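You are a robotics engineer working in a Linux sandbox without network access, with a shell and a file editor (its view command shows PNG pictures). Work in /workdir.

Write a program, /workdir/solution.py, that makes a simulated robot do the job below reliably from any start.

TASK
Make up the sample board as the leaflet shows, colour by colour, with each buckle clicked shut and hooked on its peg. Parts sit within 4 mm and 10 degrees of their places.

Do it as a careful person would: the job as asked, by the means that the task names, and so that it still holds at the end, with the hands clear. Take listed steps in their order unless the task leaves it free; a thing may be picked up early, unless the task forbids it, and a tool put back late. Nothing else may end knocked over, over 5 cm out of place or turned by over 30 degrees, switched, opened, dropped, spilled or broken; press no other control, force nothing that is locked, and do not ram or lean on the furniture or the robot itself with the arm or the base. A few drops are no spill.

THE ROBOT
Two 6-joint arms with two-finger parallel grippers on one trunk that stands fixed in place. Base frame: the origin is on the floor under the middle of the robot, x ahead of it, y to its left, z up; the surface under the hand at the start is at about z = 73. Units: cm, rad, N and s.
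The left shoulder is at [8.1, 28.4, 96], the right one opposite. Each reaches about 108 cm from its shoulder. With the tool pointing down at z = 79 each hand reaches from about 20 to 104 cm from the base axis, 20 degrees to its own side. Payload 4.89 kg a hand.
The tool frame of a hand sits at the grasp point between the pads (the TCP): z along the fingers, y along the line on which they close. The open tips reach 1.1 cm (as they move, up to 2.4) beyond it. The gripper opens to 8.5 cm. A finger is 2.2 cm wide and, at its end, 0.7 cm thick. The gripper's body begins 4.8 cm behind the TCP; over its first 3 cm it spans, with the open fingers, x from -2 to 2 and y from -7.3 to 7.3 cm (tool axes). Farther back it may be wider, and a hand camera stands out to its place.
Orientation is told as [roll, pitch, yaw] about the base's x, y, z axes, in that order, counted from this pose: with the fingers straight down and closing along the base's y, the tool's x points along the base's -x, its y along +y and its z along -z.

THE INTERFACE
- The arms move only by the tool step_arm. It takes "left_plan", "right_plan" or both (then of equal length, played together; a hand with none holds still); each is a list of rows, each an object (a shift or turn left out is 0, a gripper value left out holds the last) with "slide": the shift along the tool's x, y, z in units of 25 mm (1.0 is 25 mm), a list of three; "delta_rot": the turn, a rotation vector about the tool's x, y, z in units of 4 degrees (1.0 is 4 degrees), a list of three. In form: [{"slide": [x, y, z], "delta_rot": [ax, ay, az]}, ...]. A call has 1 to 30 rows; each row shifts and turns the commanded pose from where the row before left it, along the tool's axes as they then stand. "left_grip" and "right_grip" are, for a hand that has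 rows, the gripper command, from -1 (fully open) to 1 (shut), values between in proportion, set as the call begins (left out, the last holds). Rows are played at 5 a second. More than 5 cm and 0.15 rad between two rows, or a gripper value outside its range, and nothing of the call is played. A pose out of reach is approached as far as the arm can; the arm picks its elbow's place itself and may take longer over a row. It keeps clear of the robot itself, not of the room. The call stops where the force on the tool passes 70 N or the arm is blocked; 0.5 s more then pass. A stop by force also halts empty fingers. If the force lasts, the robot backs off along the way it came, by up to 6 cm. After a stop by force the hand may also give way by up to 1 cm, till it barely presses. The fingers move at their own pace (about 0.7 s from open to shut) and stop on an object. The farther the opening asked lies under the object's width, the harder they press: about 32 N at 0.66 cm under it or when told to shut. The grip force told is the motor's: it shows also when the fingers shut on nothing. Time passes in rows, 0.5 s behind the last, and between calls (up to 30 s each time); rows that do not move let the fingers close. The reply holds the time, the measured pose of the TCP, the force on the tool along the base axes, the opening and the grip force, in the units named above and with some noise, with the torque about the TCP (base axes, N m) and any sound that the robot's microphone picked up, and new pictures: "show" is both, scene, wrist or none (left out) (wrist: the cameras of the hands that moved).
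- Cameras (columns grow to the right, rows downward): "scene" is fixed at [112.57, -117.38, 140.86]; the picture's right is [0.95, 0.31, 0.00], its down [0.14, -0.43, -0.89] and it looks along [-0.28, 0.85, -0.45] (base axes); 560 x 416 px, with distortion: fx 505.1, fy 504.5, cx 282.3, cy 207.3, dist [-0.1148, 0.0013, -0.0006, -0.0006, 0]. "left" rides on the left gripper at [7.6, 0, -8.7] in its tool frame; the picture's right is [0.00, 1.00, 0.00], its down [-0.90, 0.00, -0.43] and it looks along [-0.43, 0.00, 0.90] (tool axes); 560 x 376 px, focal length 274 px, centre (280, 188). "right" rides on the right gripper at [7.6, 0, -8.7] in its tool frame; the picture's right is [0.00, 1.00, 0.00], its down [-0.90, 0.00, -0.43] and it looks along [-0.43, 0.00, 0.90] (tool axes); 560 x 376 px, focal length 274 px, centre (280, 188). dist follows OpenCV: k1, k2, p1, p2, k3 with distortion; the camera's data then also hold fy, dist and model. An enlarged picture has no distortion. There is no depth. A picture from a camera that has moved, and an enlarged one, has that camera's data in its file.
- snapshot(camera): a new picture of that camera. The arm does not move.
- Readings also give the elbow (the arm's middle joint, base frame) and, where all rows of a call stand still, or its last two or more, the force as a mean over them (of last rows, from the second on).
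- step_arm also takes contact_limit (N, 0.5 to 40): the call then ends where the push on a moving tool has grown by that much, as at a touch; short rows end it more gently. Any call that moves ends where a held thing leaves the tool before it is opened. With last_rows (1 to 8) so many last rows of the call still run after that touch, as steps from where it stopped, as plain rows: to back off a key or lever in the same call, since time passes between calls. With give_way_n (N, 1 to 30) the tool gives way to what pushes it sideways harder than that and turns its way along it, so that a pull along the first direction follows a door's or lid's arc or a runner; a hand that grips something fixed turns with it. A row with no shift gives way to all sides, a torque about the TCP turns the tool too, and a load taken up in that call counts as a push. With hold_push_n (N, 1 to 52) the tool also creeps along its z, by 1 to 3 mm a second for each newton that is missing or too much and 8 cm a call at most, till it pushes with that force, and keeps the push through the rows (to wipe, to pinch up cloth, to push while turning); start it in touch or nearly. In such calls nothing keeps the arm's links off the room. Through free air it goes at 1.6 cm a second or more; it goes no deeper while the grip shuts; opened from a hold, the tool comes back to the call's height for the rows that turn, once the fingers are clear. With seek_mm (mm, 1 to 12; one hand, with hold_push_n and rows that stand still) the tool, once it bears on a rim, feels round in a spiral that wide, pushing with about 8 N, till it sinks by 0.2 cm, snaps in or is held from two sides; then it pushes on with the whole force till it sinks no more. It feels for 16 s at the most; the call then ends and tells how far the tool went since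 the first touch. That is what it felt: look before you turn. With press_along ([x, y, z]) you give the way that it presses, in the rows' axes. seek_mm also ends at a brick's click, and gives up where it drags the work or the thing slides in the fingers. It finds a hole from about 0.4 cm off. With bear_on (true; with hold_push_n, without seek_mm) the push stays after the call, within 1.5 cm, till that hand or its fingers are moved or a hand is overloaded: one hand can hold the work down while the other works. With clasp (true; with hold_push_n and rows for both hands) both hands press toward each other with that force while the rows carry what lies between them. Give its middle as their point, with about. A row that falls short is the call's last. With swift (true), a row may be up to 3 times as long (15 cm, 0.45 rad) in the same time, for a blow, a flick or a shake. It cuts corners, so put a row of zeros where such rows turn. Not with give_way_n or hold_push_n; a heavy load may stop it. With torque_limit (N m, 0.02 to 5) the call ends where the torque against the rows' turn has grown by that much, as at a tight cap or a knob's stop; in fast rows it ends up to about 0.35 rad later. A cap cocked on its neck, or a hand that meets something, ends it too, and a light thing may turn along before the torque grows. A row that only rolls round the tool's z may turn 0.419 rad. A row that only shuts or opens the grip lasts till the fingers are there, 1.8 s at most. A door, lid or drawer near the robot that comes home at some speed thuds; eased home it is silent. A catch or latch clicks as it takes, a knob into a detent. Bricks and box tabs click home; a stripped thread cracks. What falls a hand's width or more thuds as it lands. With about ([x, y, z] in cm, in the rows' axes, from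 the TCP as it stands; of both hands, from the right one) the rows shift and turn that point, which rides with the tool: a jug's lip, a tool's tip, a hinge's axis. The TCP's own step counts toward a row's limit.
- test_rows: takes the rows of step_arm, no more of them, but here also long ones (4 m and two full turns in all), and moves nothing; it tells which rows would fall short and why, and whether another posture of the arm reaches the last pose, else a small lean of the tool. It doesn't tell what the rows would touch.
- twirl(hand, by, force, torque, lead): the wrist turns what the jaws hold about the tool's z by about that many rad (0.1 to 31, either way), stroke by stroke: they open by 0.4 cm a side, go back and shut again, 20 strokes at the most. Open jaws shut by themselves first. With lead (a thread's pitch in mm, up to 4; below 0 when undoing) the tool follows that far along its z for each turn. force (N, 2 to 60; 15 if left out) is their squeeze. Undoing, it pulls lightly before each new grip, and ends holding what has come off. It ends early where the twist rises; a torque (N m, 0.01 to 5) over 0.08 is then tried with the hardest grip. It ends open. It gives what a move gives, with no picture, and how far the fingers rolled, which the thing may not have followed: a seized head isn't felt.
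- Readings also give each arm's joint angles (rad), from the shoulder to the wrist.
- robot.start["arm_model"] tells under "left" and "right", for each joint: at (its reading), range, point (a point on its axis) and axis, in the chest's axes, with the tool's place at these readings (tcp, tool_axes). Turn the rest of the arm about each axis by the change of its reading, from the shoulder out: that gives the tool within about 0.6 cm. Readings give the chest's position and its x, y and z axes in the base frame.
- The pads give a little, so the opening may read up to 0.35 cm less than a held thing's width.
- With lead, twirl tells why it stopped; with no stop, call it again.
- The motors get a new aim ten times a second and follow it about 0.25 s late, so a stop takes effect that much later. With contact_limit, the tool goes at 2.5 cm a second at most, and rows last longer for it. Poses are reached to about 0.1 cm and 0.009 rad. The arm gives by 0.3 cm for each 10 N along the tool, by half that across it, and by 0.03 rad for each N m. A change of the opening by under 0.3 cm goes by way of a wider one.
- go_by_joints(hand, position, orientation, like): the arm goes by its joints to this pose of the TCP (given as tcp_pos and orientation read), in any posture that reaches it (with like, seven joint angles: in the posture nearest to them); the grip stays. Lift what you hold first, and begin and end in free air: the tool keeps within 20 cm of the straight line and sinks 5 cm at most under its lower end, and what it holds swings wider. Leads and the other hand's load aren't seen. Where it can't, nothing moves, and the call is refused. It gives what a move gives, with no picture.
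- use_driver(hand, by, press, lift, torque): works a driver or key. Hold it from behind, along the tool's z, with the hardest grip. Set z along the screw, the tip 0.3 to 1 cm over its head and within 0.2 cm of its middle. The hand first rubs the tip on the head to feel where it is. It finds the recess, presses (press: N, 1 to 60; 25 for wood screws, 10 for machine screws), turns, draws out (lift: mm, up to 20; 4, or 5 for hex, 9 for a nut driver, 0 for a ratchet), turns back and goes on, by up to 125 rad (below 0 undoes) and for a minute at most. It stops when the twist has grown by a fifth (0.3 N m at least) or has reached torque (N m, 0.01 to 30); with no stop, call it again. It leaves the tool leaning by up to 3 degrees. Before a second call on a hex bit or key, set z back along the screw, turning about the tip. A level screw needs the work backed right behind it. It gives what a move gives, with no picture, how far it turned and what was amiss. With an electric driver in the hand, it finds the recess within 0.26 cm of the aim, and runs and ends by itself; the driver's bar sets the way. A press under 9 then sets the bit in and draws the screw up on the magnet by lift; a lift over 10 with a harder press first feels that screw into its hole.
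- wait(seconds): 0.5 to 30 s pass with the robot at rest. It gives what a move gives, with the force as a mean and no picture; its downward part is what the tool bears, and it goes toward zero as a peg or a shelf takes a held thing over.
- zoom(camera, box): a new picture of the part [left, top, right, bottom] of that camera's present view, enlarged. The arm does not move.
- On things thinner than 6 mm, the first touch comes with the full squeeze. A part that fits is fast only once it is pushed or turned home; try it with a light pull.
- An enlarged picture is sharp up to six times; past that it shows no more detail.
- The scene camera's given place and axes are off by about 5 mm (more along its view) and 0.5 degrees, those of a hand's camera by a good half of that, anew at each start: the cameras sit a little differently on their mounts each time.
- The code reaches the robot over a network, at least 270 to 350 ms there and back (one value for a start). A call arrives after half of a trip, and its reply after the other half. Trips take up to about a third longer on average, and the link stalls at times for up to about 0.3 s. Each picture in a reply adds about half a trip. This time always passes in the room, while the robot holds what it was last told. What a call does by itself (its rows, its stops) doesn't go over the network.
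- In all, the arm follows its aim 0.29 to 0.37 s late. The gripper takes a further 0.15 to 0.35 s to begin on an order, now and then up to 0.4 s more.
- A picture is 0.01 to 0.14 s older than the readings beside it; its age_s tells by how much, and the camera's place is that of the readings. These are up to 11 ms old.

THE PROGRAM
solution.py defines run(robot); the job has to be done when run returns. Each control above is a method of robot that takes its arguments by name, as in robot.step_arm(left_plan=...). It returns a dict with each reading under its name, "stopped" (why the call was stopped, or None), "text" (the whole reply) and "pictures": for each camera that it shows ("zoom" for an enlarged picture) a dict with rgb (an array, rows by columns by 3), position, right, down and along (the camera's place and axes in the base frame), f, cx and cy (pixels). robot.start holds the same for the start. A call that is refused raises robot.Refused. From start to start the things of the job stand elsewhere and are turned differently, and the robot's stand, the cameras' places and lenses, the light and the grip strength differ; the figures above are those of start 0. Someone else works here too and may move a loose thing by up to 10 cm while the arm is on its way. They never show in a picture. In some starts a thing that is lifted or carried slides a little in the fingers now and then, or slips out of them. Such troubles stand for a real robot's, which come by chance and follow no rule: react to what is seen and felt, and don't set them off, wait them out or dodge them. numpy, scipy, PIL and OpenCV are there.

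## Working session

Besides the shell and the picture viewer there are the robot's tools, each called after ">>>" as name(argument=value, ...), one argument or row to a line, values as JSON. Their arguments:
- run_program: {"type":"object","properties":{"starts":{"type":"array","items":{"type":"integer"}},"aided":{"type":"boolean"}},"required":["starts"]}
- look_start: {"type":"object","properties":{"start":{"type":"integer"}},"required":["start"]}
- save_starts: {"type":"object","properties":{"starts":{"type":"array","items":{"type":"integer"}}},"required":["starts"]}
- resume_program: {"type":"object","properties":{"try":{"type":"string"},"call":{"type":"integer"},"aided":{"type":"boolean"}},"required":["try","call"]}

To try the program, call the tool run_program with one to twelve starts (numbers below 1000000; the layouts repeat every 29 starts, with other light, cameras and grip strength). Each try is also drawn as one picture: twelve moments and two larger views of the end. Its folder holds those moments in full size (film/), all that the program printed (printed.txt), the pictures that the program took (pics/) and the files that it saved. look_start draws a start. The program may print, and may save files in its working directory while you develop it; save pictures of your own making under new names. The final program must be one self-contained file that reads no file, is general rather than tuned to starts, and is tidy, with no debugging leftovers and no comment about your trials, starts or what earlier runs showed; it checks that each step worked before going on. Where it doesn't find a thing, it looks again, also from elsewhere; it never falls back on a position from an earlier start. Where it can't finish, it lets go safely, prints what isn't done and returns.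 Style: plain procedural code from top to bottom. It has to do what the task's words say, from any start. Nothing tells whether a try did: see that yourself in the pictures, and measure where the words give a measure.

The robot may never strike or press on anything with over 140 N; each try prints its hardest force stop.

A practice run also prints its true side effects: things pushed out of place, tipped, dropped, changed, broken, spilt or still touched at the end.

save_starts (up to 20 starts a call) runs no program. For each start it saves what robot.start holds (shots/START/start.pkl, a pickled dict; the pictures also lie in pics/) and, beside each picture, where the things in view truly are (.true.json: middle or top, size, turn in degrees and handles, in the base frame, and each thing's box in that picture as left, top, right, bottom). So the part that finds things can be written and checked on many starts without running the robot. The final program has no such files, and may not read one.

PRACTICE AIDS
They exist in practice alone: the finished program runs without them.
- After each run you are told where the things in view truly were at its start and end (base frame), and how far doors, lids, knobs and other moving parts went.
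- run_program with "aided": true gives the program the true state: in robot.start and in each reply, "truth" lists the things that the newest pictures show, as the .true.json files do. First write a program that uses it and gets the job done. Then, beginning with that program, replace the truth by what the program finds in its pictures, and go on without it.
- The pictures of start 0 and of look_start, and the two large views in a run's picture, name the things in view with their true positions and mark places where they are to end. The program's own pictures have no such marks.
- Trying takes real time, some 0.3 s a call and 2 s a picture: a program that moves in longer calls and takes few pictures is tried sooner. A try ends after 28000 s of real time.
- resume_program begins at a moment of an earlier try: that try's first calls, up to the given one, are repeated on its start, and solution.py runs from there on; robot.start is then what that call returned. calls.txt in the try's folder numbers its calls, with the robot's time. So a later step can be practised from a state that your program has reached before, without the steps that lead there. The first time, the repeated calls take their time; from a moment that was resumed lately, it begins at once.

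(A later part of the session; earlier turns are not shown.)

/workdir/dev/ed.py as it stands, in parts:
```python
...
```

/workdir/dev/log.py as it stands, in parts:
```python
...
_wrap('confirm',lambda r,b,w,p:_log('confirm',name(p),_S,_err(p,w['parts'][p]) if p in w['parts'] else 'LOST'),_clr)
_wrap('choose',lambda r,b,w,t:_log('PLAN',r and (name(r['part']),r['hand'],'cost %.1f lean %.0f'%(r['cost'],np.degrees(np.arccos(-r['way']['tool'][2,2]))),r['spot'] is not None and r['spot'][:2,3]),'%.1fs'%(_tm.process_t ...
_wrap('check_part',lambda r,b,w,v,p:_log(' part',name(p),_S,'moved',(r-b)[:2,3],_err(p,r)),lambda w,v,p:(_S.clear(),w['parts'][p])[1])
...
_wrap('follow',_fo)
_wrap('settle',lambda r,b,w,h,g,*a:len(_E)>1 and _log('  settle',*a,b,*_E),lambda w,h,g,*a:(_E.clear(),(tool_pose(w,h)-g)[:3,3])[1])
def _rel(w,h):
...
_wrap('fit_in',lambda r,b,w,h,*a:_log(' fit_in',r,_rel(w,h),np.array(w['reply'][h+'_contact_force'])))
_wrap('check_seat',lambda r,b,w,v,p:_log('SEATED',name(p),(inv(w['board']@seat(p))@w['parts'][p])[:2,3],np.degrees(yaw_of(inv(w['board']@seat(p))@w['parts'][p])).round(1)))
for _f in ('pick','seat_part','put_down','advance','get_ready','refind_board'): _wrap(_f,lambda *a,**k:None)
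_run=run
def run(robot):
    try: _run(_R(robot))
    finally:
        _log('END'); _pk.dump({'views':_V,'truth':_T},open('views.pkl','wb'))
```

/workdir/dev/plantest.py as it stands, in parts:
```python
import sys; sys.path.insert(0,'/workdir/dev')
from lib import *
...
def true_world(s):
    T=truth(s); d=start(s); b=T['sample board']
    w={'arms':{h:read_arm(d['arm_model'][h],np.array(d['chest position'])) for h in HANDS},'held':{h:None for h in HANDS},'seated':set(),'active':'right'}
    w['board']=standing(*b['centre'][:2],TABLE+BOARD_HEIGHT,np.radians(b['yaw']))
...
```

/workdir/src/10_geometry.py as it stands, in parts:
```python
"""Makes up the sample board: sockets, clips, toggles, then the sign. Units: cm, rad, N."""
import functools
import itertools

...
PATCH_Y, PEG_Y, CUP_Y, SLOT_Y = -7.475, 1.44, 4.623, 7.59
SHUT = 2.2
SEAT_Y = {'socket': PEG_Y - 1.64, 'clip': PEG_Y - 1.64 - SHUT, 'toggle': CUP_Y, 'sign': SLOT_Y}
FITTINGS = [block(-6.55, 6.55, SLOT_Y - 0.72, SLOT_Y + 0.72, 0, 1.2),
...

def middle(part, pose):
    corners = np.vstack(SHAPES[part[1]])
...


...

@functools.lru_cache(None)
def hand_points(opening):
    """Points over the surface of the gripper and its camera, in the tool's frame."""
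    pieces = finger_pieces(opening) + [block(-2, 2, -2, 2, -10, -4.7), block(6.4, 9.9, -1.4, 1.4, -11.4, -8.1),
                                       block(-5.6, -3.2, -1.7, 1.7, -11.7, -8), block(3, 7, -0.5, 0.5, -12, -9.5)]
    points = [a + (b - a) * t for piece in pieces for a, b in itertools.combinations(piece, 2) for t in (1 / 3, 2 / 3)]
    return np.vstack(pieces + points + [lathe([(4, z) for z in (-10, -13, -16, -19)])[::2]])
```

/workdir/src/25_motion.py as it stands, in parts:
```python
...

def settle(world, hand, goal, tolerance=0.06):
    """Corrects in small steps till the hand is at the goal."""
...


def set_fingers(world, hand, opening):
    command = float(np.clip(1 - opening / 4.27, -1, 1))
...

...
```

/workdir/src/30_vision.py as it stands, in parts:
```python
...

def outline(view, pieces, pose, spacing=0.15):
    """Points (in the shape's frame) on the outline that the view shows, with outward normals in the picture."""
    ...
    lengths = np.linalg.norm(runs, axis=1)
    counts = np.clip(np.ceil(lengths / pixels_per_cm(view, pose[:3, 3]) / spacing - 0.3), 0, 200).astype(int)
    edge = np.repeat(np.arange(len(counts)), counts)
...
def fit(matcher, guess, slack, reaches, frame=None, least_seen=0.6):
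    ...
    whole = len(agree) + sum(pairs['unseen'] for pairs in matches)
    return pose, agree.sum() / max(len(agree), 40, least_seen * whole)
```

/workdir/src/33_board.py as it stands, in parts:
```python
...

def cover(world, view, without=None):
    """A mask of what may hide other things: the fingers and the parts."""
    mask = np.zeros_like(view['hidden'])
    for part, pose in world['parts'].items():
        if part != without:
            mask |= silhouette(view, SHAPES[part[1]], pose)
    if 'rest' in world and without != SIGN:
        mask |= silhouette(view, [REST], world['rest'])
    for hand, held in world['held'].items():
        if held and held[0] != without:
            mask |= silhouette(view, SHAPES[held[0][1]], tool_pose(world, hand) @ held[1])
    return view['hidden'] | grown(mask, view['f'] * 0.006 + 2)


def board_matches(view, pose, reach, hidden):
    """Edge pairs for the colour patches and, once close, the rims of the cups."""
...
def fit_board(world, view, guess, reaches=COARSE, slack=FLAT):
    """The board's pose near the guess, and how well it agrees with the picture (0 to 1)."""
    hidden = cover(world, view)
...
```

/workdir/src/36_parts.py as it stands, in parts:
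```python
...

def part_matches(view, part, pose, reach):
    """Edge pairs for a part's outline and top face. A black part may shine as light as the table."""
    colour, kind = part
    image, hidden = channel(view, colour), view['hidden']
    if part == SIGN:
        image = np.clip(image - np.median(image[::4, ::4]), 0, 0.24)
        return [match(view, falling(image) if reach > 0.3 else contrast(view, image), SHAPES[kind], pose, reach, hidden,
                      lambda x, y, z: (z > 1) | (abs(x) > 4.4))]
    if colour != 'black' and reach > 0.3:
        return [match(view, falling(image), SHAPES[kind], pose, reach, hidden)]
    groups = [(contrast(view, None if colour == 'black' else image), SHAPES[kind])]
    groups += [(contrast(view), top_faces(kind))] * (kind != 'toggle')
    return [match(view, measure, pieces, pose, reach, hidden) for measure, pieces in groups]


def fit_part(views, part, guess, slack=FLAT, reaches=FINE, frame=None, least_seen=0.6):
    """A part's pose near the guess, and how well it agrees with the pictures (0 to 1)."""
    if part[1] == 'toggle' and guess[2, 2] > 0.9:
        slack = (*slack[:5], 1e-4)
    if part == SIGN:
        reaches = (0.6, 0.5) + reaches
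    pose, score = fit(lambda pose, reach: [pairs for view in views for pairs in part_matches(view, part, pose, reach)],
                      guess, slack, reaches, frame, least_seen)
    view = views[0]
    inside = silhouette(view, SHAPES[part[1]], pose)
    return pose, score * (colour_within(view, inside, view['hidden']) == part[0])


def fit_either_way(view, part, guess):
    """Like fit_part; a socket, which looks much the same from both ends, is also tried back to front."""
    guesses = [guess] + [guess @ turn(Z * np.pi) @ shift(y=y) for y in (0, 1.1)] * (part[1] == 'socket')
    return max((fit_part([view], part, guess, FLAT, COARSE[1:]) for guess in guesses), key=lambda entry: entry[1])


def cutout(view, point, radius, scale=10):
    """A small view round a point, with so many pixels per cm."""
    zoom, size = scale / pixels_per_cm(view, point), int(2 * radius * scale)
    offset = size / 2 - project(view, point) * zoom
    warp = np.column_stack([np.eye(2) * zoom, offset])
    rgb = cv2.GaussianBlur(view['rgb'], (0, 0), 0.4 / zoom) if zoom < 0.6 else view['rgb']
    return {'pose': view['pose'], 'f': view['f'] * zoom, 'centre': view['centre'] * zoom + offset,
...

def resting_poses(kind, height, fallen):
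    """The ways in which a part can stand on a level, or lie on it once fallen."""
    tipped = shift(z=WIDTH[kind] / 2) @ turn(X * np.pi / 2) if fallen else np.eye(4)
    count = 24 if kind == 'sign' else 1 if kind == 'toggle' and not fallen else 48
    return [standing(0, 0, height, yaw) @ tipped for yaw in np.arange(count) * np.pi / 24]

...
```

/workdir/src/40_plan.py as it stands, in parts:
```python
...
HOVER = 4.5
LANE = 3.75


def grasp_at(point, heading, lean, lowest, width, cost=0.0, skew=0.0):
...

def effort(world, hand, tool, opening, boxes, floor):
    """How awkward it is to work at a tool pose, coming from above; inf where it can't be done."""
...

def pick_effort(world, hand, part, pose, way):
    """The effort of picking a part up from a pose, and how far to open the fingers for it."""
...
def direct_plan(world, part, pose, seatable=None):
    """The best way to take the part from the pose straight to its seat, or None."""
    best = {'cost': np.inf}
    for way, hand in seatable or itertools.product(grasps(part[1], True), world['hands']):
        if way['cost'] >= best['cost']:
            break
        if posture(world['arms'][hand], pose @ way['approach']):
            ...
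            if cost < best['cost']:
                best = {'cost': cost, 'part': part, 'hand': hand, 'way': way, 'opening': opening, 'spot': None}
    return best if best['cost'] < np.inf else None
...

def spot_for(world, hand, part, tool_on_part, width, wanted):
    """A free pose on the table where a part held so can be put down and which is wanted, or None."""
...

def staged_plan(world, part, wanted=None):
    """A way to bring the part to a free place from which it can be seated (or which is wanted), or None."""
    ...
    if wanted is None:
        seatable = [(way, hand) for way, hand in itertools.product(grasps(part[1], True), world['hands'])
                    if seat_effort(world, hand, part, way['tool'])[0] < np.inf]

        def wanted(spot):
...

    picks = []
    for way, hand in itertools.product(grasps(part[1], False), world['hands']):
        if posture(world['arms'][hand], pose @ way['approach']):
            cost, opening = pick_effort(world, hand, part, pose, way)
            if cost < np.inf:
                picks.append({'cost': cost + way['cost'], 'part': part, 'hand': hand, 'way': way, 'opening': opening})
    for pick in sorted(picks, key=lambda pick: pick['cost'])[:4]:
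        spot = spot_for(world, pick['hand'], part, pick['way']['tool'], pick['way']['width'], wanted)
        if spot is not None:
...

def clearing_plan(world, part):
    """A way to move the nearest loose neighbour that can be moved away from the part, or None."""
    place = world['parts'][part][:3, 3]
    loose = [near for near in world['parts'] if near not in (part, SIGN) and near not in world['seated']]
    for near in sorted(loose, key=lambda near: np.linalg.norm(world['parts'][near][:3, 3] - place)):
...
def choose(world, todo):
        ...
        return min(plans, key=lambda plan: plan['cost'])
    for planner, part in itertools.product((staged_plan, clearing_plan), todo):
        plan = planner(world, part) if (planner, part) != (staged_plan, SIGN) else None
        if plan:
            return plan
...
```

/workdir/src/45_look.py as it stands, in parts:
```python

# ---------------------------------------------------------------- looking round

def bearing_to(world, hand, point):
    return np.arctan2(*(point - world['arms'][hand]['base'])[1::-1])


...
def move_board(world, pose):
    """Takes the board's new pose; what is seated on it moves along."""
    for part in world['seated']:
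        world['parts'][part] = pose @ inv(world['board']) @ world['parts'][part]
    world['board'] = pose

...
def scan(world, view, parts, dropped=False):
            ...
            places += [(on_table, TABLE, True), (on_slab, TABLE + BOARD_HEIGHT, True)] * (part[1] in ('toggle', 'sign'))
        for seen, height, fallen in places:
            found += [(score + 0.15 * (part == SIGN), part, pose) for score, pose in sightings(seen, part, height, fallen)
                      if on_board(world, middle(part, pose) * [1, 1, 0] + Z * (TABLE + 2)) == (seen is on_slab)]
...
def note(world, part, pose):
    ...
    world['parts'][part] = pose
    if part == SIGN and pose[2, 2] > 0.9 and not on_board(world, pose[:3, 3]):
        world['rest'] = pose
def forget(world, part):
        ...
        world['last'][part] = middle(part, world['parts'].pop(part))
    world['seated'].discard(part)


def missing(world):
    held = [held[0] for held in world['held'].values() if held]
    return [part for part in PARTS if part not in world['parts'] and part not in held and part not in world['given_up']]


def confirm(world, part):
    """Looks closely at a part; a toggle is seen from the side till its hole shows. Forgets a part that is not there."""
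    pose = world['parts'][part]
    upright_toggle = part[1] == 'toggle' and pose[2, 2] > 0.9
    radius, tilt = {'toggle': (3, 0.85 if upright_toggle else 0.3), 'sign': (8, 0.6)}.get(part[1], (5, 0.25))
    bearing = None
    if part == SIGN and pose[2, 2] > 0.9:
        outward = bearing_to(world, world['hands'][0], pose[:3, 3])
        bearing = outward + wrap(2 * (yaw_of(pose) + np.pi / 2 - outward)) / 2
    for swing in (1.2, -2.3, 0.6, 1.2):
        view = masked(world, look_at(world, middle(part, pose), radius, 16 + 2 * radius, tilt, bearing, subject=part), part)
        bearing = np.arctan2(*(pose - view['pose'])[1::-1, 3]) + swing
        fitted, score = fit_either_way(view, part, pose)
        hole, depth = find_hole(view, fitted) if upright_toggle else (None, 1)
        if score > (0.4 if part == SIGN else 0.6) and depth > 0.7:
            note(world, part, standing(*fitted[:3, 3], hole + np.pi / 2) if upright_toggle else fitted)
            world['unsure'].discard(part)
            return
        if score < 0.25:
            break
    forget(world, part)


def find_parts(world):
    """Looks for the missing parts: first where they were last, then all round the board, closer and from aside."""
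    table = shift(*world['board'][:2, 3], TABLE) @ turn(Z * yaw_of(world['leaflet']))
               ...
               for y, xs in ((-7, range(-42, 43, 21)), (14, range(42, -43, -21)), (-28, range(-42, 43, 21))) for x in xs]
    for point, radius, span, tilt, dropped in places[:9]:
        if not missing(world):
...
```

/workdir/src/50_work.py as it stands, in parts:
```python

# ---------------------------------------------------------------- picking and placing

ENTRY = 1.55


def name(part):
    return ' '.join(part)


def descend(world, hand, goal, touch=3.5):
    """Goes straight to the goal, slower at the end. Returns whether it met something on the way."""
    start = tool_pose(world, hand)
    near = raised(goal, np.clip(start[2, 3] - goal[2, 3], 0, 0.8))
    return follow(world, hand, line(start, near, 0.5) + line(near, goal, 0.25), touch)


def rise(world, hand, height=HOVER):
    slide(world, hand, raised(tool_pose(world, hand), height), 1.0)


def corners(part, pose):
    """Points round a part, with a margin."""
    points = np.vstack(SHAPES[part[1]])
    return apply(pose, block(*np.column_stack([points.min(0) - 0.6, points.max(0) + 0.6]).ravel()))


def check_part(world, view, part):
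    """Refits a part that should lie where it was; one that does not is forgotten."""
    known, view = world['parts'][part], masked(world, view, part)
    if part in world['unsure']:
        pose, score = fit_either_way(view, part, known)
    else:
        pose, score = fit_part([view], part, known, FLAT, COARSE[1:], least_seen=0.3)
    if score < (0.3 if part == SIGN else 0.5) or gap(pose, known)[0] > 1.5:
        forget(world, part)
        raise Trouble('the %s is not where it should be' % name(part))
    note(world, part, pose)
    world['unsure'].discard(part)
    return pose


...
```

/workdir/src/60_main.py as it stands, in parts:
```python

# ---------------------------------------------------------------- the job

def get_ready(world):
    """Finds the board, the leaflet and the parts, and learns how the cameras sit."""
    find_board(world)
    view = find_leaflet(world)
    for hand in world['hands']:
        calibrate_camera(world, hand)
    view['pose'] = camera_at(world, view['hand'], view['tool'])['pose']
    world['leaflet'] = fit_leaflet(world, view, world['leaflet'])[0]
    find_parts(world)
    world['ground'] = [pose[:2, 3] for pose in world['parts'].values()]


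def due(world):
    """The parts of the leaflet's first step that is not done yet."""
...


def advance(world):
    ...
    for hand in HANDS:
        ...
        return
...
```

```bash
cd /workdir && cp -r src /tmp/src_015 && cat > /tmp/e.py <<'E'
import sys; sys.path.insert(0,'/workdir/dev')
from ed import *
sub('src/10_geometry.py',"import functools\n","import collections\nimport functools\n",
"SHUT = 2.2\n","SHUT, BUCKLE_LENGTH = 2.2, 7.66\n",
"def middle(part, pose):","def upright(pose):\n    return pose[2, 2] > 0.9\n\n\ndef middle(part, pose):")
between('src/25_motion.py','def settle(','def set_fingers','''def settle(world, hand, goal, tolerance):
    """Corrects in small steps till the hand is at the goal; its height matters less."""
    for _ in range(4):
        now = tool_pose(world, hand)
        error, askew = (goal - now)[:3, 3], gap(now, goal)[1] > 0.009
        if np.linalg.norm(error * [1, 1, 0.4]) < tolerance and not askew:
            break
        slide(world, hand, goal if askew else shift(*error) @ now, 0.5)


''')
sub('src/30_vision.py',"def outline(view, pieces, pose, spacing=0.15):","def outline(view, pieces, pose):",
"    counts = np.clip(np.ceil(lengths / pixels_per_cm(view, pose[:3, 3]) / spacing - 0.3), 0, 200).astype(int)",
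"    spacing = min(0.15 * pixels_per_cm(view, pose[:3, 3]), 5)\n    counts = np.clip(np.ceil(lengths / spacing - 0.3), 0, 200).astype(int)",
"max(len(agree), 40, least_seen * whole)","max(len(agree), 25, least_seen * whole)")
between('src/33_board.py','def cover(','def board_matches','''def cover(world, view, without=None):
    """A mask of what may hide other things: the fingers, the parts and the sign's rest."""
    mask = np.zeros_like(view['hidden'])
    held = {held[0]: tool_pose(world, hand) @ held[1] for hand, held in world['held'].items() if held}
    for part, pose in {**world['parts'], **held}.items():
        if part != without and (without not in held or part[0] == without[0]):
            mask |= silhouette(view, SHAPES[part[1]], pose)
    if 'rest' in world and without != SIGN and without not in held:
        mask |= silhouette(view, [REST], world['rest'])
    return view['hidden'] | grown(mask, view['f'] * 0.006 + 2)


''')
sub('src/33_board.py','''    """A mask of what may hide other things: the fingers, the parts and the sign's rest."""''',
'''    """A mask of the fingers, the other parts and the sign's rest. Only its own colour can blur a held part."""''')
between('src/36_parts.py','def part_matches(','def cutout','''def part_matches(view, part, pose, reach):
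    """Edge pairs for a part's outline and top face. A black part may shine as light as the table."""
    colour, kind = part
    image = channel(view, colour)
    if part == SIGN:
        image = np.clip(image - np.median(image[::4, ::4]), 0, 0.24)
    if colour != 'black' and reach > 0.3:
        groups = [(falling(image), SHAPES[kind])]
    else:
        groups = [(contrast(view, None if colour == 'black' else image), SHAPES[kind])]
        groups += [(contrast(view), top_faces(kind))] * (kind in ('socket', 'clip'))

    def bare(x, y, z):
        """Leaves out the foot of a part that stands in a cup, in the slot or in the rest."""
        if view.get('held') or not upright(pose) or kind in ('socket', 'clip') or pose[2, 3] < TABLE + 0.3:
            return np.isfinite(z)
        return (z > 1.15) | (abs(x) > 4.4) & (pose[2, 3] < TABLE + 0.9)

    return [match(view, measure, pieces, pose, reach, view['hidden'], bare) for measure, pieces in groups]


def fit_part(views, part, guess, slack=FLAT, reaches=FINE, frame=None, least_seen=0.6):
    """A part's pose near the guess, and how well it agrees with the pictures (0 to 1)."""
    if part[1] == 'toggle' and upright(guess) and frame is None:
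        slack = (*slack[:5], 1e-4)
    if part == SIGN and frame is None:
        reaches = (0.6, 0.5) + reaches
    pose, score = fit(lambda pose, reach: [pairs for view in views for pairs in part_matches(view, part, pose, reach)],
                      guess, slack, reaches, frame, least_seen)
    view = views[0]
    inside = silhouette(view, SHAPES[part[1]], pose)
    return pose, score * (colour_within(view, inside, view['hidden']) == part[0])


def fit_either_way(view, part, guess):
    """Like fit_part; a socket or a lying toggle, much the same from both ends, is also tried back to front."""
    guesses = [guess]
    if part[1] == 'socket':
        guesses += [guess @ turn(Z * np.pi) @ shift(y=y) for y in (0, 1.1)]
    elif part[1] == 'toggle' and not upright(guess):
        guesses += [guess @ shift(z=3.4) @ turn(Y * np.pi)]
    return max((fit_part([view], part, guess, FLAT, COARSE[1:]) for guess in guesses), key=lambda entry: entry[1])


''')
sub('src/36_parts.py',"def fit_part(views, part","def fit_part(view, part","how well it agrees with the pictures","how well it agrees with the picture",
"""    pose, score = fit(lambda pose, reach: [pairs for view in views for pairs in part_matches(view, part, pose, reach)],
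                      guess, slack, reaches, frame, least_seen)
    view = views[0]
""","""    pose, score = fit(lambda pose, reach: part_matches(view, part, pose, reach), guess, slack, reaches, frame, least_seen)
""","fit_part([view]","fit_part(view",
"""    tipped = shift(z=WIDTH[kind] / 2) @ turn(X * np.pi / 2) if fallen else np.eye(4)
""","","@ tipped for yaw","@ (tipped(kind) if fallen else np.eye(4)) for yaw",
"def resting_poses(","def tipped(kind):\n    \"\"\"The pose of a toggle or sign that has fallen forward.\"\"\"\n    return shift(z=WIDTH[kind] / 2) @ turn(X * np.pi / 2)\n\n\ndef resting_poses(")
sub('src/40_plan.py',"def effort(",'''@functools.lru_cache(None)
def righting_grasps():
    """Ways to hold a lying toggle so that a quarter turn of the hand stands it up."""
    ways = [grasp_at((0, -1.5, 0.95), side * np.pi / 2, side * lean, 0.22, WIDTH['toggle'])
            for side, leans in ((-1, (25, 30, 35, 40)), (1, (50, 55, 60, 65))) for lean in np.radians(leans)]
    return [{**way, **{key: inv(tipped('toggle')) @ way[key] for key in ('tool', 'approach')}} for way in ways]


def effort(''',
"""    best = {'cost': np.inf}
    for way, hand in seatable""","""    best = {'cost': np.inf}
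    if not upright(pose):
        return None
    for way, hand in seatable""",
"""    picks = []
    for way, hand in itertools.product(grasps(part[1], False), world['hands']):
        if posture(world['arms'][hand], pose @ way['approach']):
            cost, opening = pick_effort(world, hand, part, pose, way)
            if cost < np.inf:
                picks.append({'cost': cost + way['cost'], 'part': part, 'hand': hand, 'way': way, 'opening': opening})
    for pick in sorted(picks, key=lambda pick: pick['cost'])[:4]:
""","""    for pick in picks(world, part, grasps(part[1], False) if upright(pose) else righting_grasps())[:4]:
""",
"def staged_plan(",'''def picks(world, part, ways):
    """Those of the ways in which a hand can take the part up, the easiest first."""
    pose, plans = world['parts'][part], []
    for way, hand in itertools.product(ways, world['hands']):
        if posture(world['arms'][hand], pose @ way['approach']):
            cost, opening = pick_effort(world, hand, part, pose, way)
            if cost < np.inf:
                plans.append({'cost': cost + way['cost'], 'part': part, 'hand': hand, 'way': way, 'opening': opening})
    return sorted(plans, key=lambda plan: plan['cost'])


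def seating_ways(world, part):
    """The pairs of grasp and hand with which the part can be seated."""
    return [(way, hand) for way, hand in itertools.product(grasps(part[1], True), world['hands'])
            if seat_effort(world, hand, part, way['tool'])[0] < np.inf]


def staged_plan(''',
"""        seatable = [(way, hand) for way, hand in itertools.product(grasps(part[1], True), world['hands'])
                    if seat_effort(world, hand, part, way['tool'])[0] < np.inf]
""","""        seatable = seating_ways(world, part)
""","'opening': opening, 'spot': None}","'opening': opening}",
"def clearing_plan(",'''def meeting_place(world, holds):
    """A pose of the sign above the table in which both hands can hold it so, clear of each other, or None."""
    boxes, points = obstacles(world, (SIGN,)), hand_points(3.0)
    for point, yaw in itertools.product(free_spots(world, SIGN)[:60], np.radians(np.arange(0, 360, 20))):
        pose = raised(standing(*point, yaw), HOVER)
        found = [room(world, hand, pose @ tool @ shift(z=back), points, boxes)
                 for back in (0, -STAND_OFF) for hand, tool in holds.items()]
        if all(clear > 2 and state['bend'] > 0.6 for clear, state in found):
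            joints = [state['joints'] for _, state in found[:2]]
            if np.linalg.norm(joints[0][:, None] - joints[1], axis=2).min() > 24:
                return pose
    return None


def passing_plan(world, part):
    """A way to take the sign with one hand and pass it to the other, which can seat it, or None."""
    seatable, points = seating_ways(world, part), hand_points(3.0)[::3]
    for plan in picks(world, part, grasps('sign', True)):
        first = plan['way']['tool']
        for way, hand in seatable:
            apart = np.linalg.norm(apply(first, points)[:, None] - apply(way['tool'], points), axis=2).min() > 4.5
            if hand != plan['hand'] and apart and (first[:3, 2] @ way['tool'][:3, 2]) < 0.6:
                meeting = meeting_place(world, {plan['hand']: first, hand: way['tool']})
                if meeting is not None:
                    return {**plan, 'meeting': meeting, 'second': way['tool']}
    return None


def clearing_plan(''',
"""    for planner, part in itertools.product((staged_plan, clearing_plan), todo):
        plan = planner(world, part) if (planner, part) != (staged_plan, SIGN) else None
""","""    for planner, part in itertools.product((passing_plan if todo == [SIGN] else staged_plan, clearing_plan), todo):
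        plan = planner(world, part)
""","LANE = 3.75\n","LANE = 3.75\nSTAND_OFF = 7.0\n")
open('/workdir/src/40_plan.py','a').write('''

def pinch_plan(world, colour, frame):
    """The easiest hand and tool pose for squeezing a buckle end to end; the fingertips stay above the cup behind it."""
    boxes = obstacles(world, ((colour, 'socket'), (colour, 'clip'), 'slab'))
    ways = [grasp_at((0, 0, 1.1), heading, lean, 1.02, 8.5, 2 * abs(lean))
            for heading in (0, np.pi) for lean in np.radians(np.arange(-40, 41, 5))]
    options = [(way['cost'] + 0.3 * (hand != world['active'])
                + effort(world, hand, frame @ way['tool'], 8.5, boxes, TABLE + BOARD_HEIGHT), hand, frame @ way['tool'])
               for way, hand in itertools.product(ways, world['hands'])]
    cost, hand, tool = min(options, key=lambda option: option[0])
    if cost == np.inf:
        raise Trouble('no hand can squeeze the %s buckle' % colour)
    return hand, tool
''')
E
python3 /tmp/e.py && sed -i 's/ if p\[.spot.\] is None: out.append(tag(p));/ if p.get("spot") is None: out.append(tag(p)+(" PASS %s"%p["meeting"][:3,3] if "meeting" in p else ""));/; s/<108\]/<105]/' dev/plantest.py && OMP_NUM_THREADS=1 python3 dev/plantest.py 19 0 3 14 17
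```

```text
19 gR5 rR10 kR25 yL35/1.9 | rL0 gL40 yR0 kR0 | kR0 yR10 gR10 rR10 | kL0 PASS [ 69.5 -12.2  77.5] | 14s
 0 yR0 kR15 rR30 gR35 | rR0 yR0 gR0 kR5 | rR10 yR10 gR10 kR20 | kL15 | 8s
 3 yL0 kL50 gL20 [rL35 w50] rL0 | rL0 gL0 yL5 kL20 | yL0 rL0 kL0 gL10 | kL0 | 5s
14 yR0 kR15 gR35 rR35 | rR0 gR0 kR5 yR35 | rR0 yR10 gR10 kR20 | kL35 | 9s
17 kR0 yR5 gR40 rR40 | gR0 kR0 yR10 rL15 | kR0 gR10 yR20 rR20 | kR20 | 8s
```

```bash
cd /workdir && cat > /tmp/e.py <<'E'
import sys; sys.path.insert(0,'/workdir/dev')
from ed import *
sub('src/36_parts.py',"frame=None, least_seen=0.6):","frame=None, expected=False):",
"""    \"\"\"A part's pose near the guess, and how well it agrees with the picture (0 to 1).\"\"\"
""","""    \"\"\"A part's pose near the guess, and how well it agrees with the picture (0 to 1).
    More of it may be hidden where it is expected, or on the board.\"\"\"
    least_seen = 0.28 if expected or guess[2, 3] > TABLE + 1 else 0.6
""")
sub('src/40_plan.py',"and near not in world['seated']]","and not on_board(world, world['parts'][near][:3, 3])]",
"def pick_effort(",'''def seated(world, part):
    """Whether a part has been seen to sit right in its place; a clip must have clicked too."""
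    if part not in world['parts'] or part in world['unsure'] or part[1] == 'clip' and part[0] not in world['shut']:
        return False
    error = inv(world['board'] @ seat(part)) @ world['parts'][part]
    if part[1] in ('toggle', 'sign') and error[0, 0] < 0:
        error = error @ turn(Z * np.pi)
    offset = middle(part, error) - middle(part, np.eye(4))
    return np.linalg.norm(offset) < 0.37 and gap(error, np.eye(4))[1] < np.radians(7.5)


def engaged(world, part):
    """For a clip that lies in its socket, how far it is ahead of its place (below 0: short of it); else None."""
    error = inv(world['board'] @ seat(part)) @ world['parts'][part]
    x, y, z = error[:3, 3]
    inside = abs(x) < 0.8 and -3.3 < y < 0.7 and abs(z) < 0.4 and abs(yaw_of(error)) < 0.3
    return y if part[1] == 'clip' and inside else None


def pick_effort(''',
"def pinch_plan(world, colour, frame):","def pinch_plan(world, colour, y):",
'''"""The easiest hand and tool pose for squeezing a buckle end to end; the fingertips stay above the cup behind it."""
''','''"""The easiest hand and tool pose (in the board's frame) for squeezing a buckle end to end about that y.
    The fingertips stay above the cup behind it."""
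''',
"grasp_at((0, 0, 1.1), heading, lean, 1.02","grasp_at((COLUMN[colour], y, 1.1), heading, lean, 1.02",
"""    options = [(way['cost'] + 0.3 * (hand != world['active'])
                + effort(world, hand, frame @ way['tool'], 8.5, boxes, TABLE + BOARD_HEIGHT), hand, frame @ way['tool'])
               for way, hand in itertools.product(ways, world['hands'])]
""","""    options = [(effort(world, hand, world['board'] @ way['tool'], 8.5, boxes, TABLE + BOARD_HEIGHT)
                + way['cost'] + 0.5 * (hand != world['active']), hand, way['tool'])
               for way, hand in itertools.product(ways, world['hands'])]
""")
sub('src/45_look.py',"""what is seated on it moves along.\"\"\"
    for part in world['seated']:
        world['parts'][part] = pose @ inv(world['board']) @ world['parts'][part]
""","""what stands on it moves along.\"\"\"
    for part, known in world['parts'].items():
        if on_board(world, known[:3, 3]):
            world['parts'][part] = pose @ inv(world['board']) @ known
""","< 96)","< 104)",
"        for seen, height, fallen in places:\n","""            found += [(score, part, pose) for pose, score in [fit_part(free, part, world['board'] @ seat(part))]]
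        for seen, height, fallen in places:
""","    world['seated'].discard(part)\n","",
"part == SIGN and pose[2, 2] > 0.9 and not","part == SIGN and upright(pose) and not",
"and part not in world['given_up']]","and world['tries'][part] < TRIES]","places[:9]","places")
between('src/45_look.py','def confirm(','def find_parts','''def confirm(world, part):
    """Looks closely at a part; a toggle is seen from the side till its hole shows. Forgets a part that is not there."""
    pose = world['parts'][part]
    tall = part[1] in ('toggle', 'sign') and upright(pose)
    holed = tall and part != SIGN
    radius, tilt = {'toggle': (3, 0.85 if tall else 0.3), 'sign': (8, 0.6)}.get(part[1], (5, 0.25))
    bearing = None
    if tall and (part == SIGN or on_board(world, pose[:3, 3])):
        outward = bearing_to(world, world['hands'][0], pose[:3, 3])
        bearing = outward + wrap(2 * (yaw_of(pose) + np.pi / 2 - outward)) / 2
    for swing in (1.2, -2.3, 0.6, 1.2):
        view = masked(world, look_at(world, middle(part, pose), radius, 16 + 2 * radius, tilt, bearing, subject=part), part)
        bearing = np.arctan2(*(pose - view['pose'])[1::-1, 3]) + swing
        fitted, score = fit_either_way(view, part, pose)
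        hole, depth = find_hole(view, fitted) if holed else (None, 1)
        if score > (0.4 if part == SIGN else 0.6) and depth > 0.7:
            note(world, part, standing(*fitted[:3, 3], hole + np.pi / 2) if holed else fitted)
            world['unsure'].discard(part)
            return
        if score < 0.25:
            break
    forget(world, part)


''')
sub('src/45_look.py',"# ---------------------------------------------------------------- looking round\n","# ---------------------------------------------------------------- looking round\n\nTRIES = 8\n\n")
open('/workdir/src/50_work.py','w').write('''

# ---------------------------------------------------------------- picking and placing

ENTRY = 1.55


def name(part):
    return ' '.join(part)


def descend(world, hand, goal, touch=3.5):
    """Goes straight to the goal, slower at the end. Returns whether it met something on the way."""
    start = tool_pose(world, hand)
    near = raised(goal, np.clip(start[2, 3] - goal[2, 3], 0, 0.8))
    return follow(world, hand, line(start, near, 0.5) + line(near, goal, 0.25), touch)


def rise(world, hand, height=HOVER):
    slide(world, hand, raised(tool_pose(world, hand), height), 1.0)


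def corners(part, pose):
    """Points round a part, with a margin."""
    points = np.vstack(SHAPES[part[1]])
    return apply(pose, block(*np.column_stack([points.min(0) - 0.6, points.max(0) + 0.6]).ravel()))


def check_part(world, view, part):
    """Refits a part that should lie where it was; one that does not is forgotten."""
    known, view = world['parts'][part], masked(world, view, part)
    if part == SIGN:
        pose, score = fit_part(view, part, known, (0.1, 0.5, 1e-3, 0.1, 1e-4, 0.1), COARSE[1:], known, True)
    elif part in world['unsure'] and not on_board(world, known[:3, 3]):
        pose, score = fit_either_way(view, part, known)
    else:
        pose, score = fit_part(view, part, known, FLAT, COARSE[1:], expected=True)
    if score < (0.3 if part == SIGN else 0.5) or gap(pose, known)[0] > 1.5:
        forget(world, part)
        raise Trouble('the %s is not where it should be' % name(part))
    note(world, part, pose)
    world['unsure'].discard(part)
    return pose


def check_board(world, view):
    """Refits the board in a view from close by. Returns whether it is still about where it was."""
    pose, score = fit_board(world, view, world['board'], FINE, (0.3, 0.3, 1e-3, 1e-4, 1e-4, 0.01))
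    if score > 0.6:
        move_board(world, pose)
    return score > 0.6


def check_grip(world, hand):
    """Measures how the held part sits in the fingers; it may have slid along the pads or turned between them."""
    (part, grip), tool = world['held'][hand], tool_pose(world, hand)
    view = {**masked(world, take_view(world, hand, corners(part, tool @ grip)), part), 'held': True}
    guess, pads = view['tool'] @ grip, view['tool'] @ shift(z=tip_length(WIDTH[part[1]]) - 0.8)
    pose, score = fit_part(view, part, guess, (0.04, 0.02, 0.03, 0.003, 0.004, 0.004), FINE, pads)
    starts = [np.eye(4)] + [shift(x, 0, z) @ turn(Y * angle) for x, z, angle in
                            itertools.product((0, -0.6, 0.6), (0, 0.6), (0, -0.25, 0.25))] * int(score < 0.6)
    slid, better = max((fit_part(view, part, pads @ start @ inv(pads) @ guess, (0.5, 0.02, 0.5, 0.005, 0.15, 0.01),
                                 COARSE[1:], pads) for start in starts), key=lambda entry: entry[1])
    if max(score, better) < 0.3:
        raise Trouble('the %s is not seen in the fingers' % name(part))
    world['held'][hand] = part, inv(view['tool']) @ (slid if better > score + 0.12 else pose)


def close_on(world, hand, width, reopen):
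    """Shuts the fingers. Returns whether they hold something that wide; if not, they open again."""
    if max(width - 0.55, 0.15) < set_fingers(world, hand, 0) < width + 0.3:
        return True
    set_fingers(world, hand, reopen)
    return False


def pick(world, plan):
    """Takes a part up as planned, after a last look from just above it."""
    part, hand, way = plan['part'], plan['hand'], plan['way']
    set_fingers(world, hand, plan['opening'])
    travel(world, hand, raised(world['parts'][part] @ way['approach'], HOVER))
    expected = world['parts'][part]
    pose = check_part(world, take_view(world, hand, corners(part, expected)), part)
    if gap(pose, expected)[0] > 0.6 or gap(pose, expected)[1] > 0.15:
        world['unsure'].add(part)
        raise Trouble('the %s lies otherwise than thought' % name(part))
    goal, depth = pose @ way['approach'], engaged(world, part)
    settle(world, hand, raised(goal, HOVER), 0.15)
    if descend(world, hand, goal):
        rise(world, hand)
        for near in [near for near, known in world['parts'].items() if gap(known, pose)[0] < 16]:
            if not seated(world, near):
                forget(world, near)
        raise Trouble('the fingers met something beside the %s' % name(part))
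    settle(world, hand, goal, 0.1)
    x, _, z = (inv(tool_pose(world, hand)) @ goal)[:3, 3]
    forget(world, part)
    if not close_on(world, hand, way['width'], plan['opening']):
        rise(world, hand)
        raise Trouble('the fingers did not close on the %s' % name(part))
    world['held'][hand] = part, shift(x, 0, z) @ inv(way['tool'])
    if depth is not None:
        slide(world, hand, shift(*-pose[:3, 1] * (LANE + depth)) @ goal, 0.3, touch=3)
    rise(world, hand)


def release(world, hand, level):
    """Lets go of a part that stands on that level, and draws the hand back."""
    part, grip = world['held'][hand]
    pose = tool_pose(world, hand) @ grip
    set_fingers(world, hand, opening_of(world, hand) + 1.0)
    world['held'][hand], world['parts'][part] = None, standing(*pose[:2, 3], level, yaw_of(pose))
    world['unsure'].add(part)
    rise(world, hand)


def put_down(world, hand, spot=None):
    """Sets the held part on a free place of the table, or the sign back into its rest."""
    part, grip = world['held'][hand]
    if spot is None:
        spot = world['rest'] if part == SIGN else spot_for(world, hand, part, inv(grip), opening_of(world, hand), np.any)
    if spot is None:
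        raise NoWay('no free place for the %s' % name(part))
    travel(world, hand, raised(spot @ inv(grip), HOVER))
    try:
        check_grip(world, hand)
    except Trouble as trouble:
        print(trouble)
    goal = spot @ inv(world['held'][hand][1])
    settle(world, hand, raised(goal, HOVER), 0.15)
    descend(world, hand, raised(goal, -0.6))
    release(world, hand, spot[2, 3])


def hand_over(world, giver, meeting, second):
    """Passes the sign to the other hand, which takes it with the second grasp."""
    taker = other(giver)
    travel(world, giver, meeting @ inv(world['held'][giver][1]))
    check_grip(world, giver)
    goal = tool_pose(world, giver) @ world['held'][giver][1] @ second
    set_fingers(world, taker, 3.0)
    travel(world, taker, goal @ shift(z=-STAND_OFF))
    met = slide(world, taker, goal, 0.5, touch=3.5)
    if not met:
        settle(world, taker, goal, 0.07)
    grip = inv(tool_pose(world, taker)) @ goal @ inv(second)
    if met or not close_on(world, taker, WIDTH['sign'], 3.0):
        slide(world, taker, goal @ shift(z=-STAND_OFF), 1.0)
        raise Trouble('the %s hand did not get hold of the sign' % taker)
    set_fingers(world, giver, 3.0)
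    world['held'] = {giver: None, taker: (SIGN, grip)}
    slide(world, giver, tool_pose(world, giver) @ shift(z=-STAND_OFF), 1.0)


def lower_in(world, hand, goal):
    """Lowers the held part from just above its place till it bears. Returns how far above the goal that is."""
    if descend(world, hand, raised(goal, ENTRY)):
        return np.inf
    settle(world, hand, raised(goal, ENTRY), 0.07)
    slide(world, hand, raised(goal, -0.3), 0.2, touch=4)
    return tool_pose(world, hand)[2, 3] - goal[2, 3]


def push_in(world, hand, colour, grip):
    """Sets the held clip down before its socket and pushes it in, no farther than the loose board bears well.
    Returns whether it went in."""
    def home(ahead, height):
        return world['parts'][colour, 'socket'] @ shift(0, ahead - SHUT, height) @ inv(grip)

    settle(world, hand, home(-LANE, HOVER), 0.2)
    height = lower_in(world, hand, home(-LANE, 0)) + 0.1
    if height > 0.5:
        return False
    settle(world, hand, home(-LANE, height), 0.08)
    if slide(world, hand, home(-0.7, height), 0.3, touch=2.5):
        slide(world, hand, home(-LANE, height), 0.3)
        return False
    snaps = world['snaps']
    slide(world, hand, home(0.25, height), 0.15, touch=10)
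    if world['snaps'] > snaps:
        world['shut'].add(colour)
    return True


def fit_in(world, hand, place):
    """One try to bring the held part from above its place into it. Returns whether it went in.
    The camera sees the sign edge-on, so the slot's ends are felt for."""
    part, grip = world['held'][hand]
    if part[1] == 'clip':
        return push_in(world, hand, part[0], grip)
    settle(world, hand, raised(world['board'] @ place @ inv(grip), HOVER), 0.2)
    for x in (0, 0.22, -0.22, 0.45, -0.45, 0.7, -0.7) if part == SIGN else (0,):
        goal = world['board'] @ place @ shift(x) @ inv(grip)
        height = lower_in(world, hand, goal)
        if height < (0.5 if part == SIGN else 0.35):
            return True
        if height > ENTRY:
            break
        rise(world, hand, ENTRY - height)
    return False


def check_seat(world, hand, part):
    """Measures a part that has just been let go in its place; a toggle from the side, to see its hole."""
    if part[1] != 'toggle':
        view = take_view(world, hand)
        if check_board(world, view):
            check_part(world, view, part)
            return
        refind_board(world)
    confirm(world, part)


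def seat_part(world, hand):
    """Brings the held part to its place on the board, seats it, lets go and checks it."""
    part = world['held'][hand][0]
    for _ in range(4):
        cost, place = seat_effort(world, hand, part, inv(world['held'][hand][1]))
        if cost == np.inf:
            break
        above = raised(world['board'] @ place @ shift(y=-LANE * (part[1] == 'clip')) @ inv(world['held'][hand][1]), HOVER)
        travel(world, hand, above)
        steady = check_board(world, take_view(world, hand))
        check_grip(world, hand)
        if not steady:
            refind_board(world, [hand])
        elif fit_in(world, hand, place):
            release(world, hand, TABLE + BOARD_HEIGHT)
            check_seat(world, hand, part)
            return
        else:
            rise(world, hand, above[2, 3] - tool_pose(world, hand)[2, 3])
    raise Trouble('the %s does not go into its place as it is held' % name(part))


def pinch(world, clip):
    """Squeezes a buckle end to end till it clicks, which puts no push on the loose board."""
    colour = clip[0]
    front, back = SEAT_Y['clip'] - 2.96 + engaged(world, clip), SEAT_Y['socket'] + 2.72
    hand, tool = pinch_plan(world, colour, (front + back) / 2)
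    set_fingers(world, hand, 8.54)
    travel(world, hand, raised(world['board'] @ tool, HOVER))
    if not check_board(world, take_view(world, hand)):
        refind_board(world)
        raise Trouble('the board has moved')
    goal, snaps = world['board'] @ tool, world['snaps']
    world['unsure'].add(clip)
    if not descend(world, hand, raised(goal, 0.9)):
        settle(world, hand, raised(goal, 0.9), 0.09)
        if not descend(world, hand, goal):
            width = set_fingers(world, hand, BUCKLE_LENGTH - 0.4)
            if world['snaps'] > snaps or abs(width - BUCKLE_LENGTH + 0.05) < 0.1:
                world['shut'].add(colour)
            set_fingers(world, hand, 8.54)
    rise(world, hand)
    check_seat(world, hand, clip)
''')
open('/workdir/src/60_main.py','w').write('''

# ---------------------------------------------------------------- the job

def get_ready(world):
    """Finds the board, the leaflet and the parts, and learns how the cameras sit."""
    find_board(world)
    view = find_leaflet(world)
    for hand in world['hands']:
        calibrate_camera(world, hand)
    view['pose'] = camera_at(world, view['hand'], view['tool'])['pose']
    world['leaflet'] = fit_leaflet(world, view, world['leaflet'])[0]
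    find_parts(world)
    world['ground'] = [pose[:2, 3] for pose in world['parts'].values()] + list(apply(world['board'], SLAB)[::2, :2])


def due(world):
    """The parts of the leaflet's first step that is not done yet, without those that have been tried enough."""
    waiting = [part for part in PARTS if not seated(world, part) and world['tries'][part] < TRIES
               and (part[1] != 'clip' or seated(world, (part[0], 'socket')))]
    return [part for part in waiting if part[1] == waiting[0][1]]


def advance(world):
    """Does the next thing that the job needs."""
    for hand in [hand for hand in HANDS if world['held'][hand]]:
        world['tries'][world['held'][hand][0]] += 0.5
        try:
            put_down(world, hand)
        except NoWay:
            seat_part(world, hand)
    find_parts(world)
    world['tries'].update(dict.fromkeys(missing(world), TRIES / 2))
    todo = due(world)
    for part in [part for part in todo if part in world['unsure'] and part in world['parts']]:
        if part[1] in ('toggle', 'sign') or on_board(world, world['parts'][part][:3, 3]):
            world['tries'][part] += 0.25
            confirm(world, part)
    if missing(world) or due(world) != todo or not todo:
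        return
    for part in todo:
        depth = engaged(world, part)
        if depth is not None and (depth > -0.5 or part[0] in world['shut']):
            world['tries'][part] += 1
            pinch(world, part)
            return
    plan = choose(world, todo)
    if plan is None:
        world['tries'].update(dict.fromkeys(todo, TRIES / 2))
        world['unsure'].update(todo)
        raise Trouble('no hand can take: ' + ', '.join(map(name, todo)))
    world['tries'][plan['part']] += 1
    pick(world, plan)
    if 'spot' in plan:
        put_down(world, plan['hand'], plan['spot'])
    elif 'meeting' in plan:
        hand_over(world, plan['hand'], plan['meeting'], plan['second'])
        seat_part(world, other(plan['hand']))
    else:
        seat_part(world, plan['hand'])


def check_hands(world):
    """Notes a part that has slipped out of the fingers, so that it is looked for below them."""
    for hand, held in world['held'].items():
        if held:
            step_arm(world, hand, [{}] * 5)
            if opening_of(world, hand) < 0.4 * WIDTH[held[0][1]]:
                print('the %s has slipped out of the fingers' % name(held[0]))
                world['last'][held[0]] = middle(held[0], tool_pose(world, hand) @ held[1])
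                world['held'][hand] = None


def inspect(world):
    """Looks over the whole board; a part that no longer seems to be where it was is marked for a close look."""
    view = refind_board(world)
    for part in [part for part in PARTS if seated(world, part)]:
        known = world['parts'][part]
        pose, score = fit_part(masked(world, view, part), part, known, expected=True)
        if score < 0.45 or gap(middle(part, pose)[None].T * np.eye(4)[3] [:3], known)[0] > 0.2:
            world['unsure'].add(part)


def attempt(world, step, *arguments):
    """Runs a step and returns whether it worked; if not, tells why."""
    try:
        step(world, *arguments)
        return True
    except (Trouble, world['robot'].Refused) as trouble:
        print(trouble)
        check_hands(world)
        return False


def let_go(world, hand):
    """Lowers whatever the hand still holds straight down till it bears, and opens."""
    tool = tool_pose(world, hand)
    descend(world, hand, raised(tool, TABLE - 0.5 - apply(tool, load_points(world, hand))[:, 2].min()))
    release(world, hand, TABLE)


def run(robot):
    chest = np.array(robot.start['chest position'])
    world = {'robot': robot, 'reply': robot.start, 'snaps': 0, 'active': None,
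             'arms': {hand: read_arm(robot.start['arm_model'][hand], chest) for hand in HANDS},
             'mounts': {hand: np.zeros(6) for hand in HANDS}, 'held': dict.fromkeys(HANDS),
             'parts': {}, 'last': {}, 'unsure': set(), 'shut': set(), 'tries': collections.Counter()}
    if any(attempt(world, get_ready) for _ in range(3)):
        work(world)


def work(world):
    inspections = 0
    for _ in range(70):
        if due(world):
            attempt(world, advance)
        elif inspections < 2:
            inspections += 1 + (attempt(world, inspect) and not due(world))
    for hand in HANDS:
        if world['held'][hand] and not attempt(world, put_down, hand) and world['held'][hand]:
            attempt(world, let_go, hand)
    for hand in HANDS:
        attempt(world, park, hand)
    left = [name(part) for part in PARTS if not seated(world, part)]
    print('Not done: ' + ', '.join(left) if left else 'The board is made up.')
''')
sub('src/60_main.py',"gap(middle(part, pose)[None].T * np.eye(4)[3] [:3], known)[0] > 0.2","gap(pose, known)[0] > 0.2 or gap(pose, known)[1] > 0.05")
sub('src/50_work.py',"        spot = world['rest'] if part == SIGN else spot_for(world, hand, part, inv(grip), opening_of(world, hand), np.any)",
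"        spot = world['rest'] if part == SIGN else spot_for(world, hand, part, inv(grip), opening_of(world, hand))")
sub('src/40_plan.py',"tool_on_part, width, wanted):","tool_on_part, width, wanted=lambda spot: True):")
sub('dev/log.py',"r['spot'] is not None and r['spot'][:2,3])","'spot' in r and r['spot'][:2,3],'meeting' in r)",
"""_wrap('check_seat',lambda r,b,w,v,p:_log('SEATED',name(p),""","""_wrap('check_seat',lambda r,b,w,v,p:p in w['parts'] and _log('SEATED' if seated(w,p) else 'UNSEATED',name(p),""",
"for _f in ('pick',","""_wrap('pinch_plan',lambda r,b,w,c,y:_log('PINCH',c,r[0],'y %.2f lean %.0f'%(y,np.degrees(np.arccos(-r[1][2,2])))))
_wrap('set_fingers',lambda r,b,w,h,o:(o==0 or 7<o<7.5) and _log('  fingers',r,w['reply'][h+'_finger_force'],np.array(w['reply'][h+'_contact_force'])))
_wrap('lower_in',lambda r,b,w,h,g:r>0.3 and _log('  lower',round(r,2)))
_wrap('inspect',lambda r,b,w:_log('INSPECT',_S[-13:],[name(p) for p in w['unsure']]),_clr)
for _f in ('pinch','hand_over','pick',""",
"len(_E)>1 and _log('  settle'","len(_E)>3 and _log('  settle'",
"_log('END'); ","""_log('END',*_final()); """,
"_run=run\n","""def _final():
    b=_T.get('sample board'); out=[]
    if not b: return out
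    B=standing(*b['centre'][:2],TABLE+BOARD_HEIGHT,np.radians(b['yaw']))
    for p in PARTS:
        t=_T.get(_N[p])
        if t: out.append('\\n%s %s yaw %.0f tilt %s'%(name(p),apply(inv(B),t['centre'])-middle(p,seat(p)),(t['yaw']-b['yaw']+90)%180-90,t['tilt']))
    return out
_run=run
""")
sub('dev/plantest.py',"'seated':set(),","'seated':set(),'unsure':set(),'shut':set(),")
E
python3 /tmp/e.py && grep -n "seated'\]\|given_up\|least_seen\|fit_part(\[" src/* dev/evalfit.py; python3 dev/build.py dev/log.py && python3 -c "
import ast,sys,builtins
src=open('solution.py').read(); t=ast.parse(src)
g=set(dir(builtins))
for n in ast.walk(t):
    if isinstance(n,(ast.FunctionDef,ast.ClassDef)): g.add(n.name)
    if isinstance(n,ast.Name) and isinstance(n.ctx,ast.Store): g.add(n.id)
    if isinstance(n,ast.arg): g.add(n.arg)
    if isinstance(n,ast.alias): g.add(n.asname or n.name)
    if isinstance(n,ast.ExceptHandler): g.add(n.name)
print({n.id for n in ast.walk(t) if isinstance(n,ast.Name) and n.id not in g})
"
```

```text
src/30_vision.py:190:def fit(matcher, guess, slack, reaches, frame=None, least_seen=0.6):
src/30_vision.py:205:    return pose, agree.sum() / max(len(agree), 25, least_seen * whole)
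src/36_parts.py:33:    least_seen = 0.28 if expected or guess[2, 3] > TABLE + 1 else 0.6
src/36_parts.py:38:    pose, score = fit(lambda pose, reach: part_matches(view, part, pose, reach), guess, slack, reaches, frame, least_seen)
dev/evalfit.py:27:            t=fit_part([v],p,P,(0.01,0.02,0.01,0.002,0.002,0.004),FINE,pads)[1]
dev/evalfit.py:28:            q,sc=fit_part([v],p,P,(0.5,0.02,0.5,0.005,0.15,0.01),COARSE[1:],pads)
dev/evalfit.py:30:            q,sc=fit_part([v],p,P@shift(.1,-.1),FLAT,COARSE[2:]); t=max(fit_part([v],p,flip(p,P)@shift(0,y),FLAT,COARSE[1:])[1] for y in (0,1,-1)) if p[1]!='toggle' else 0
set()
```

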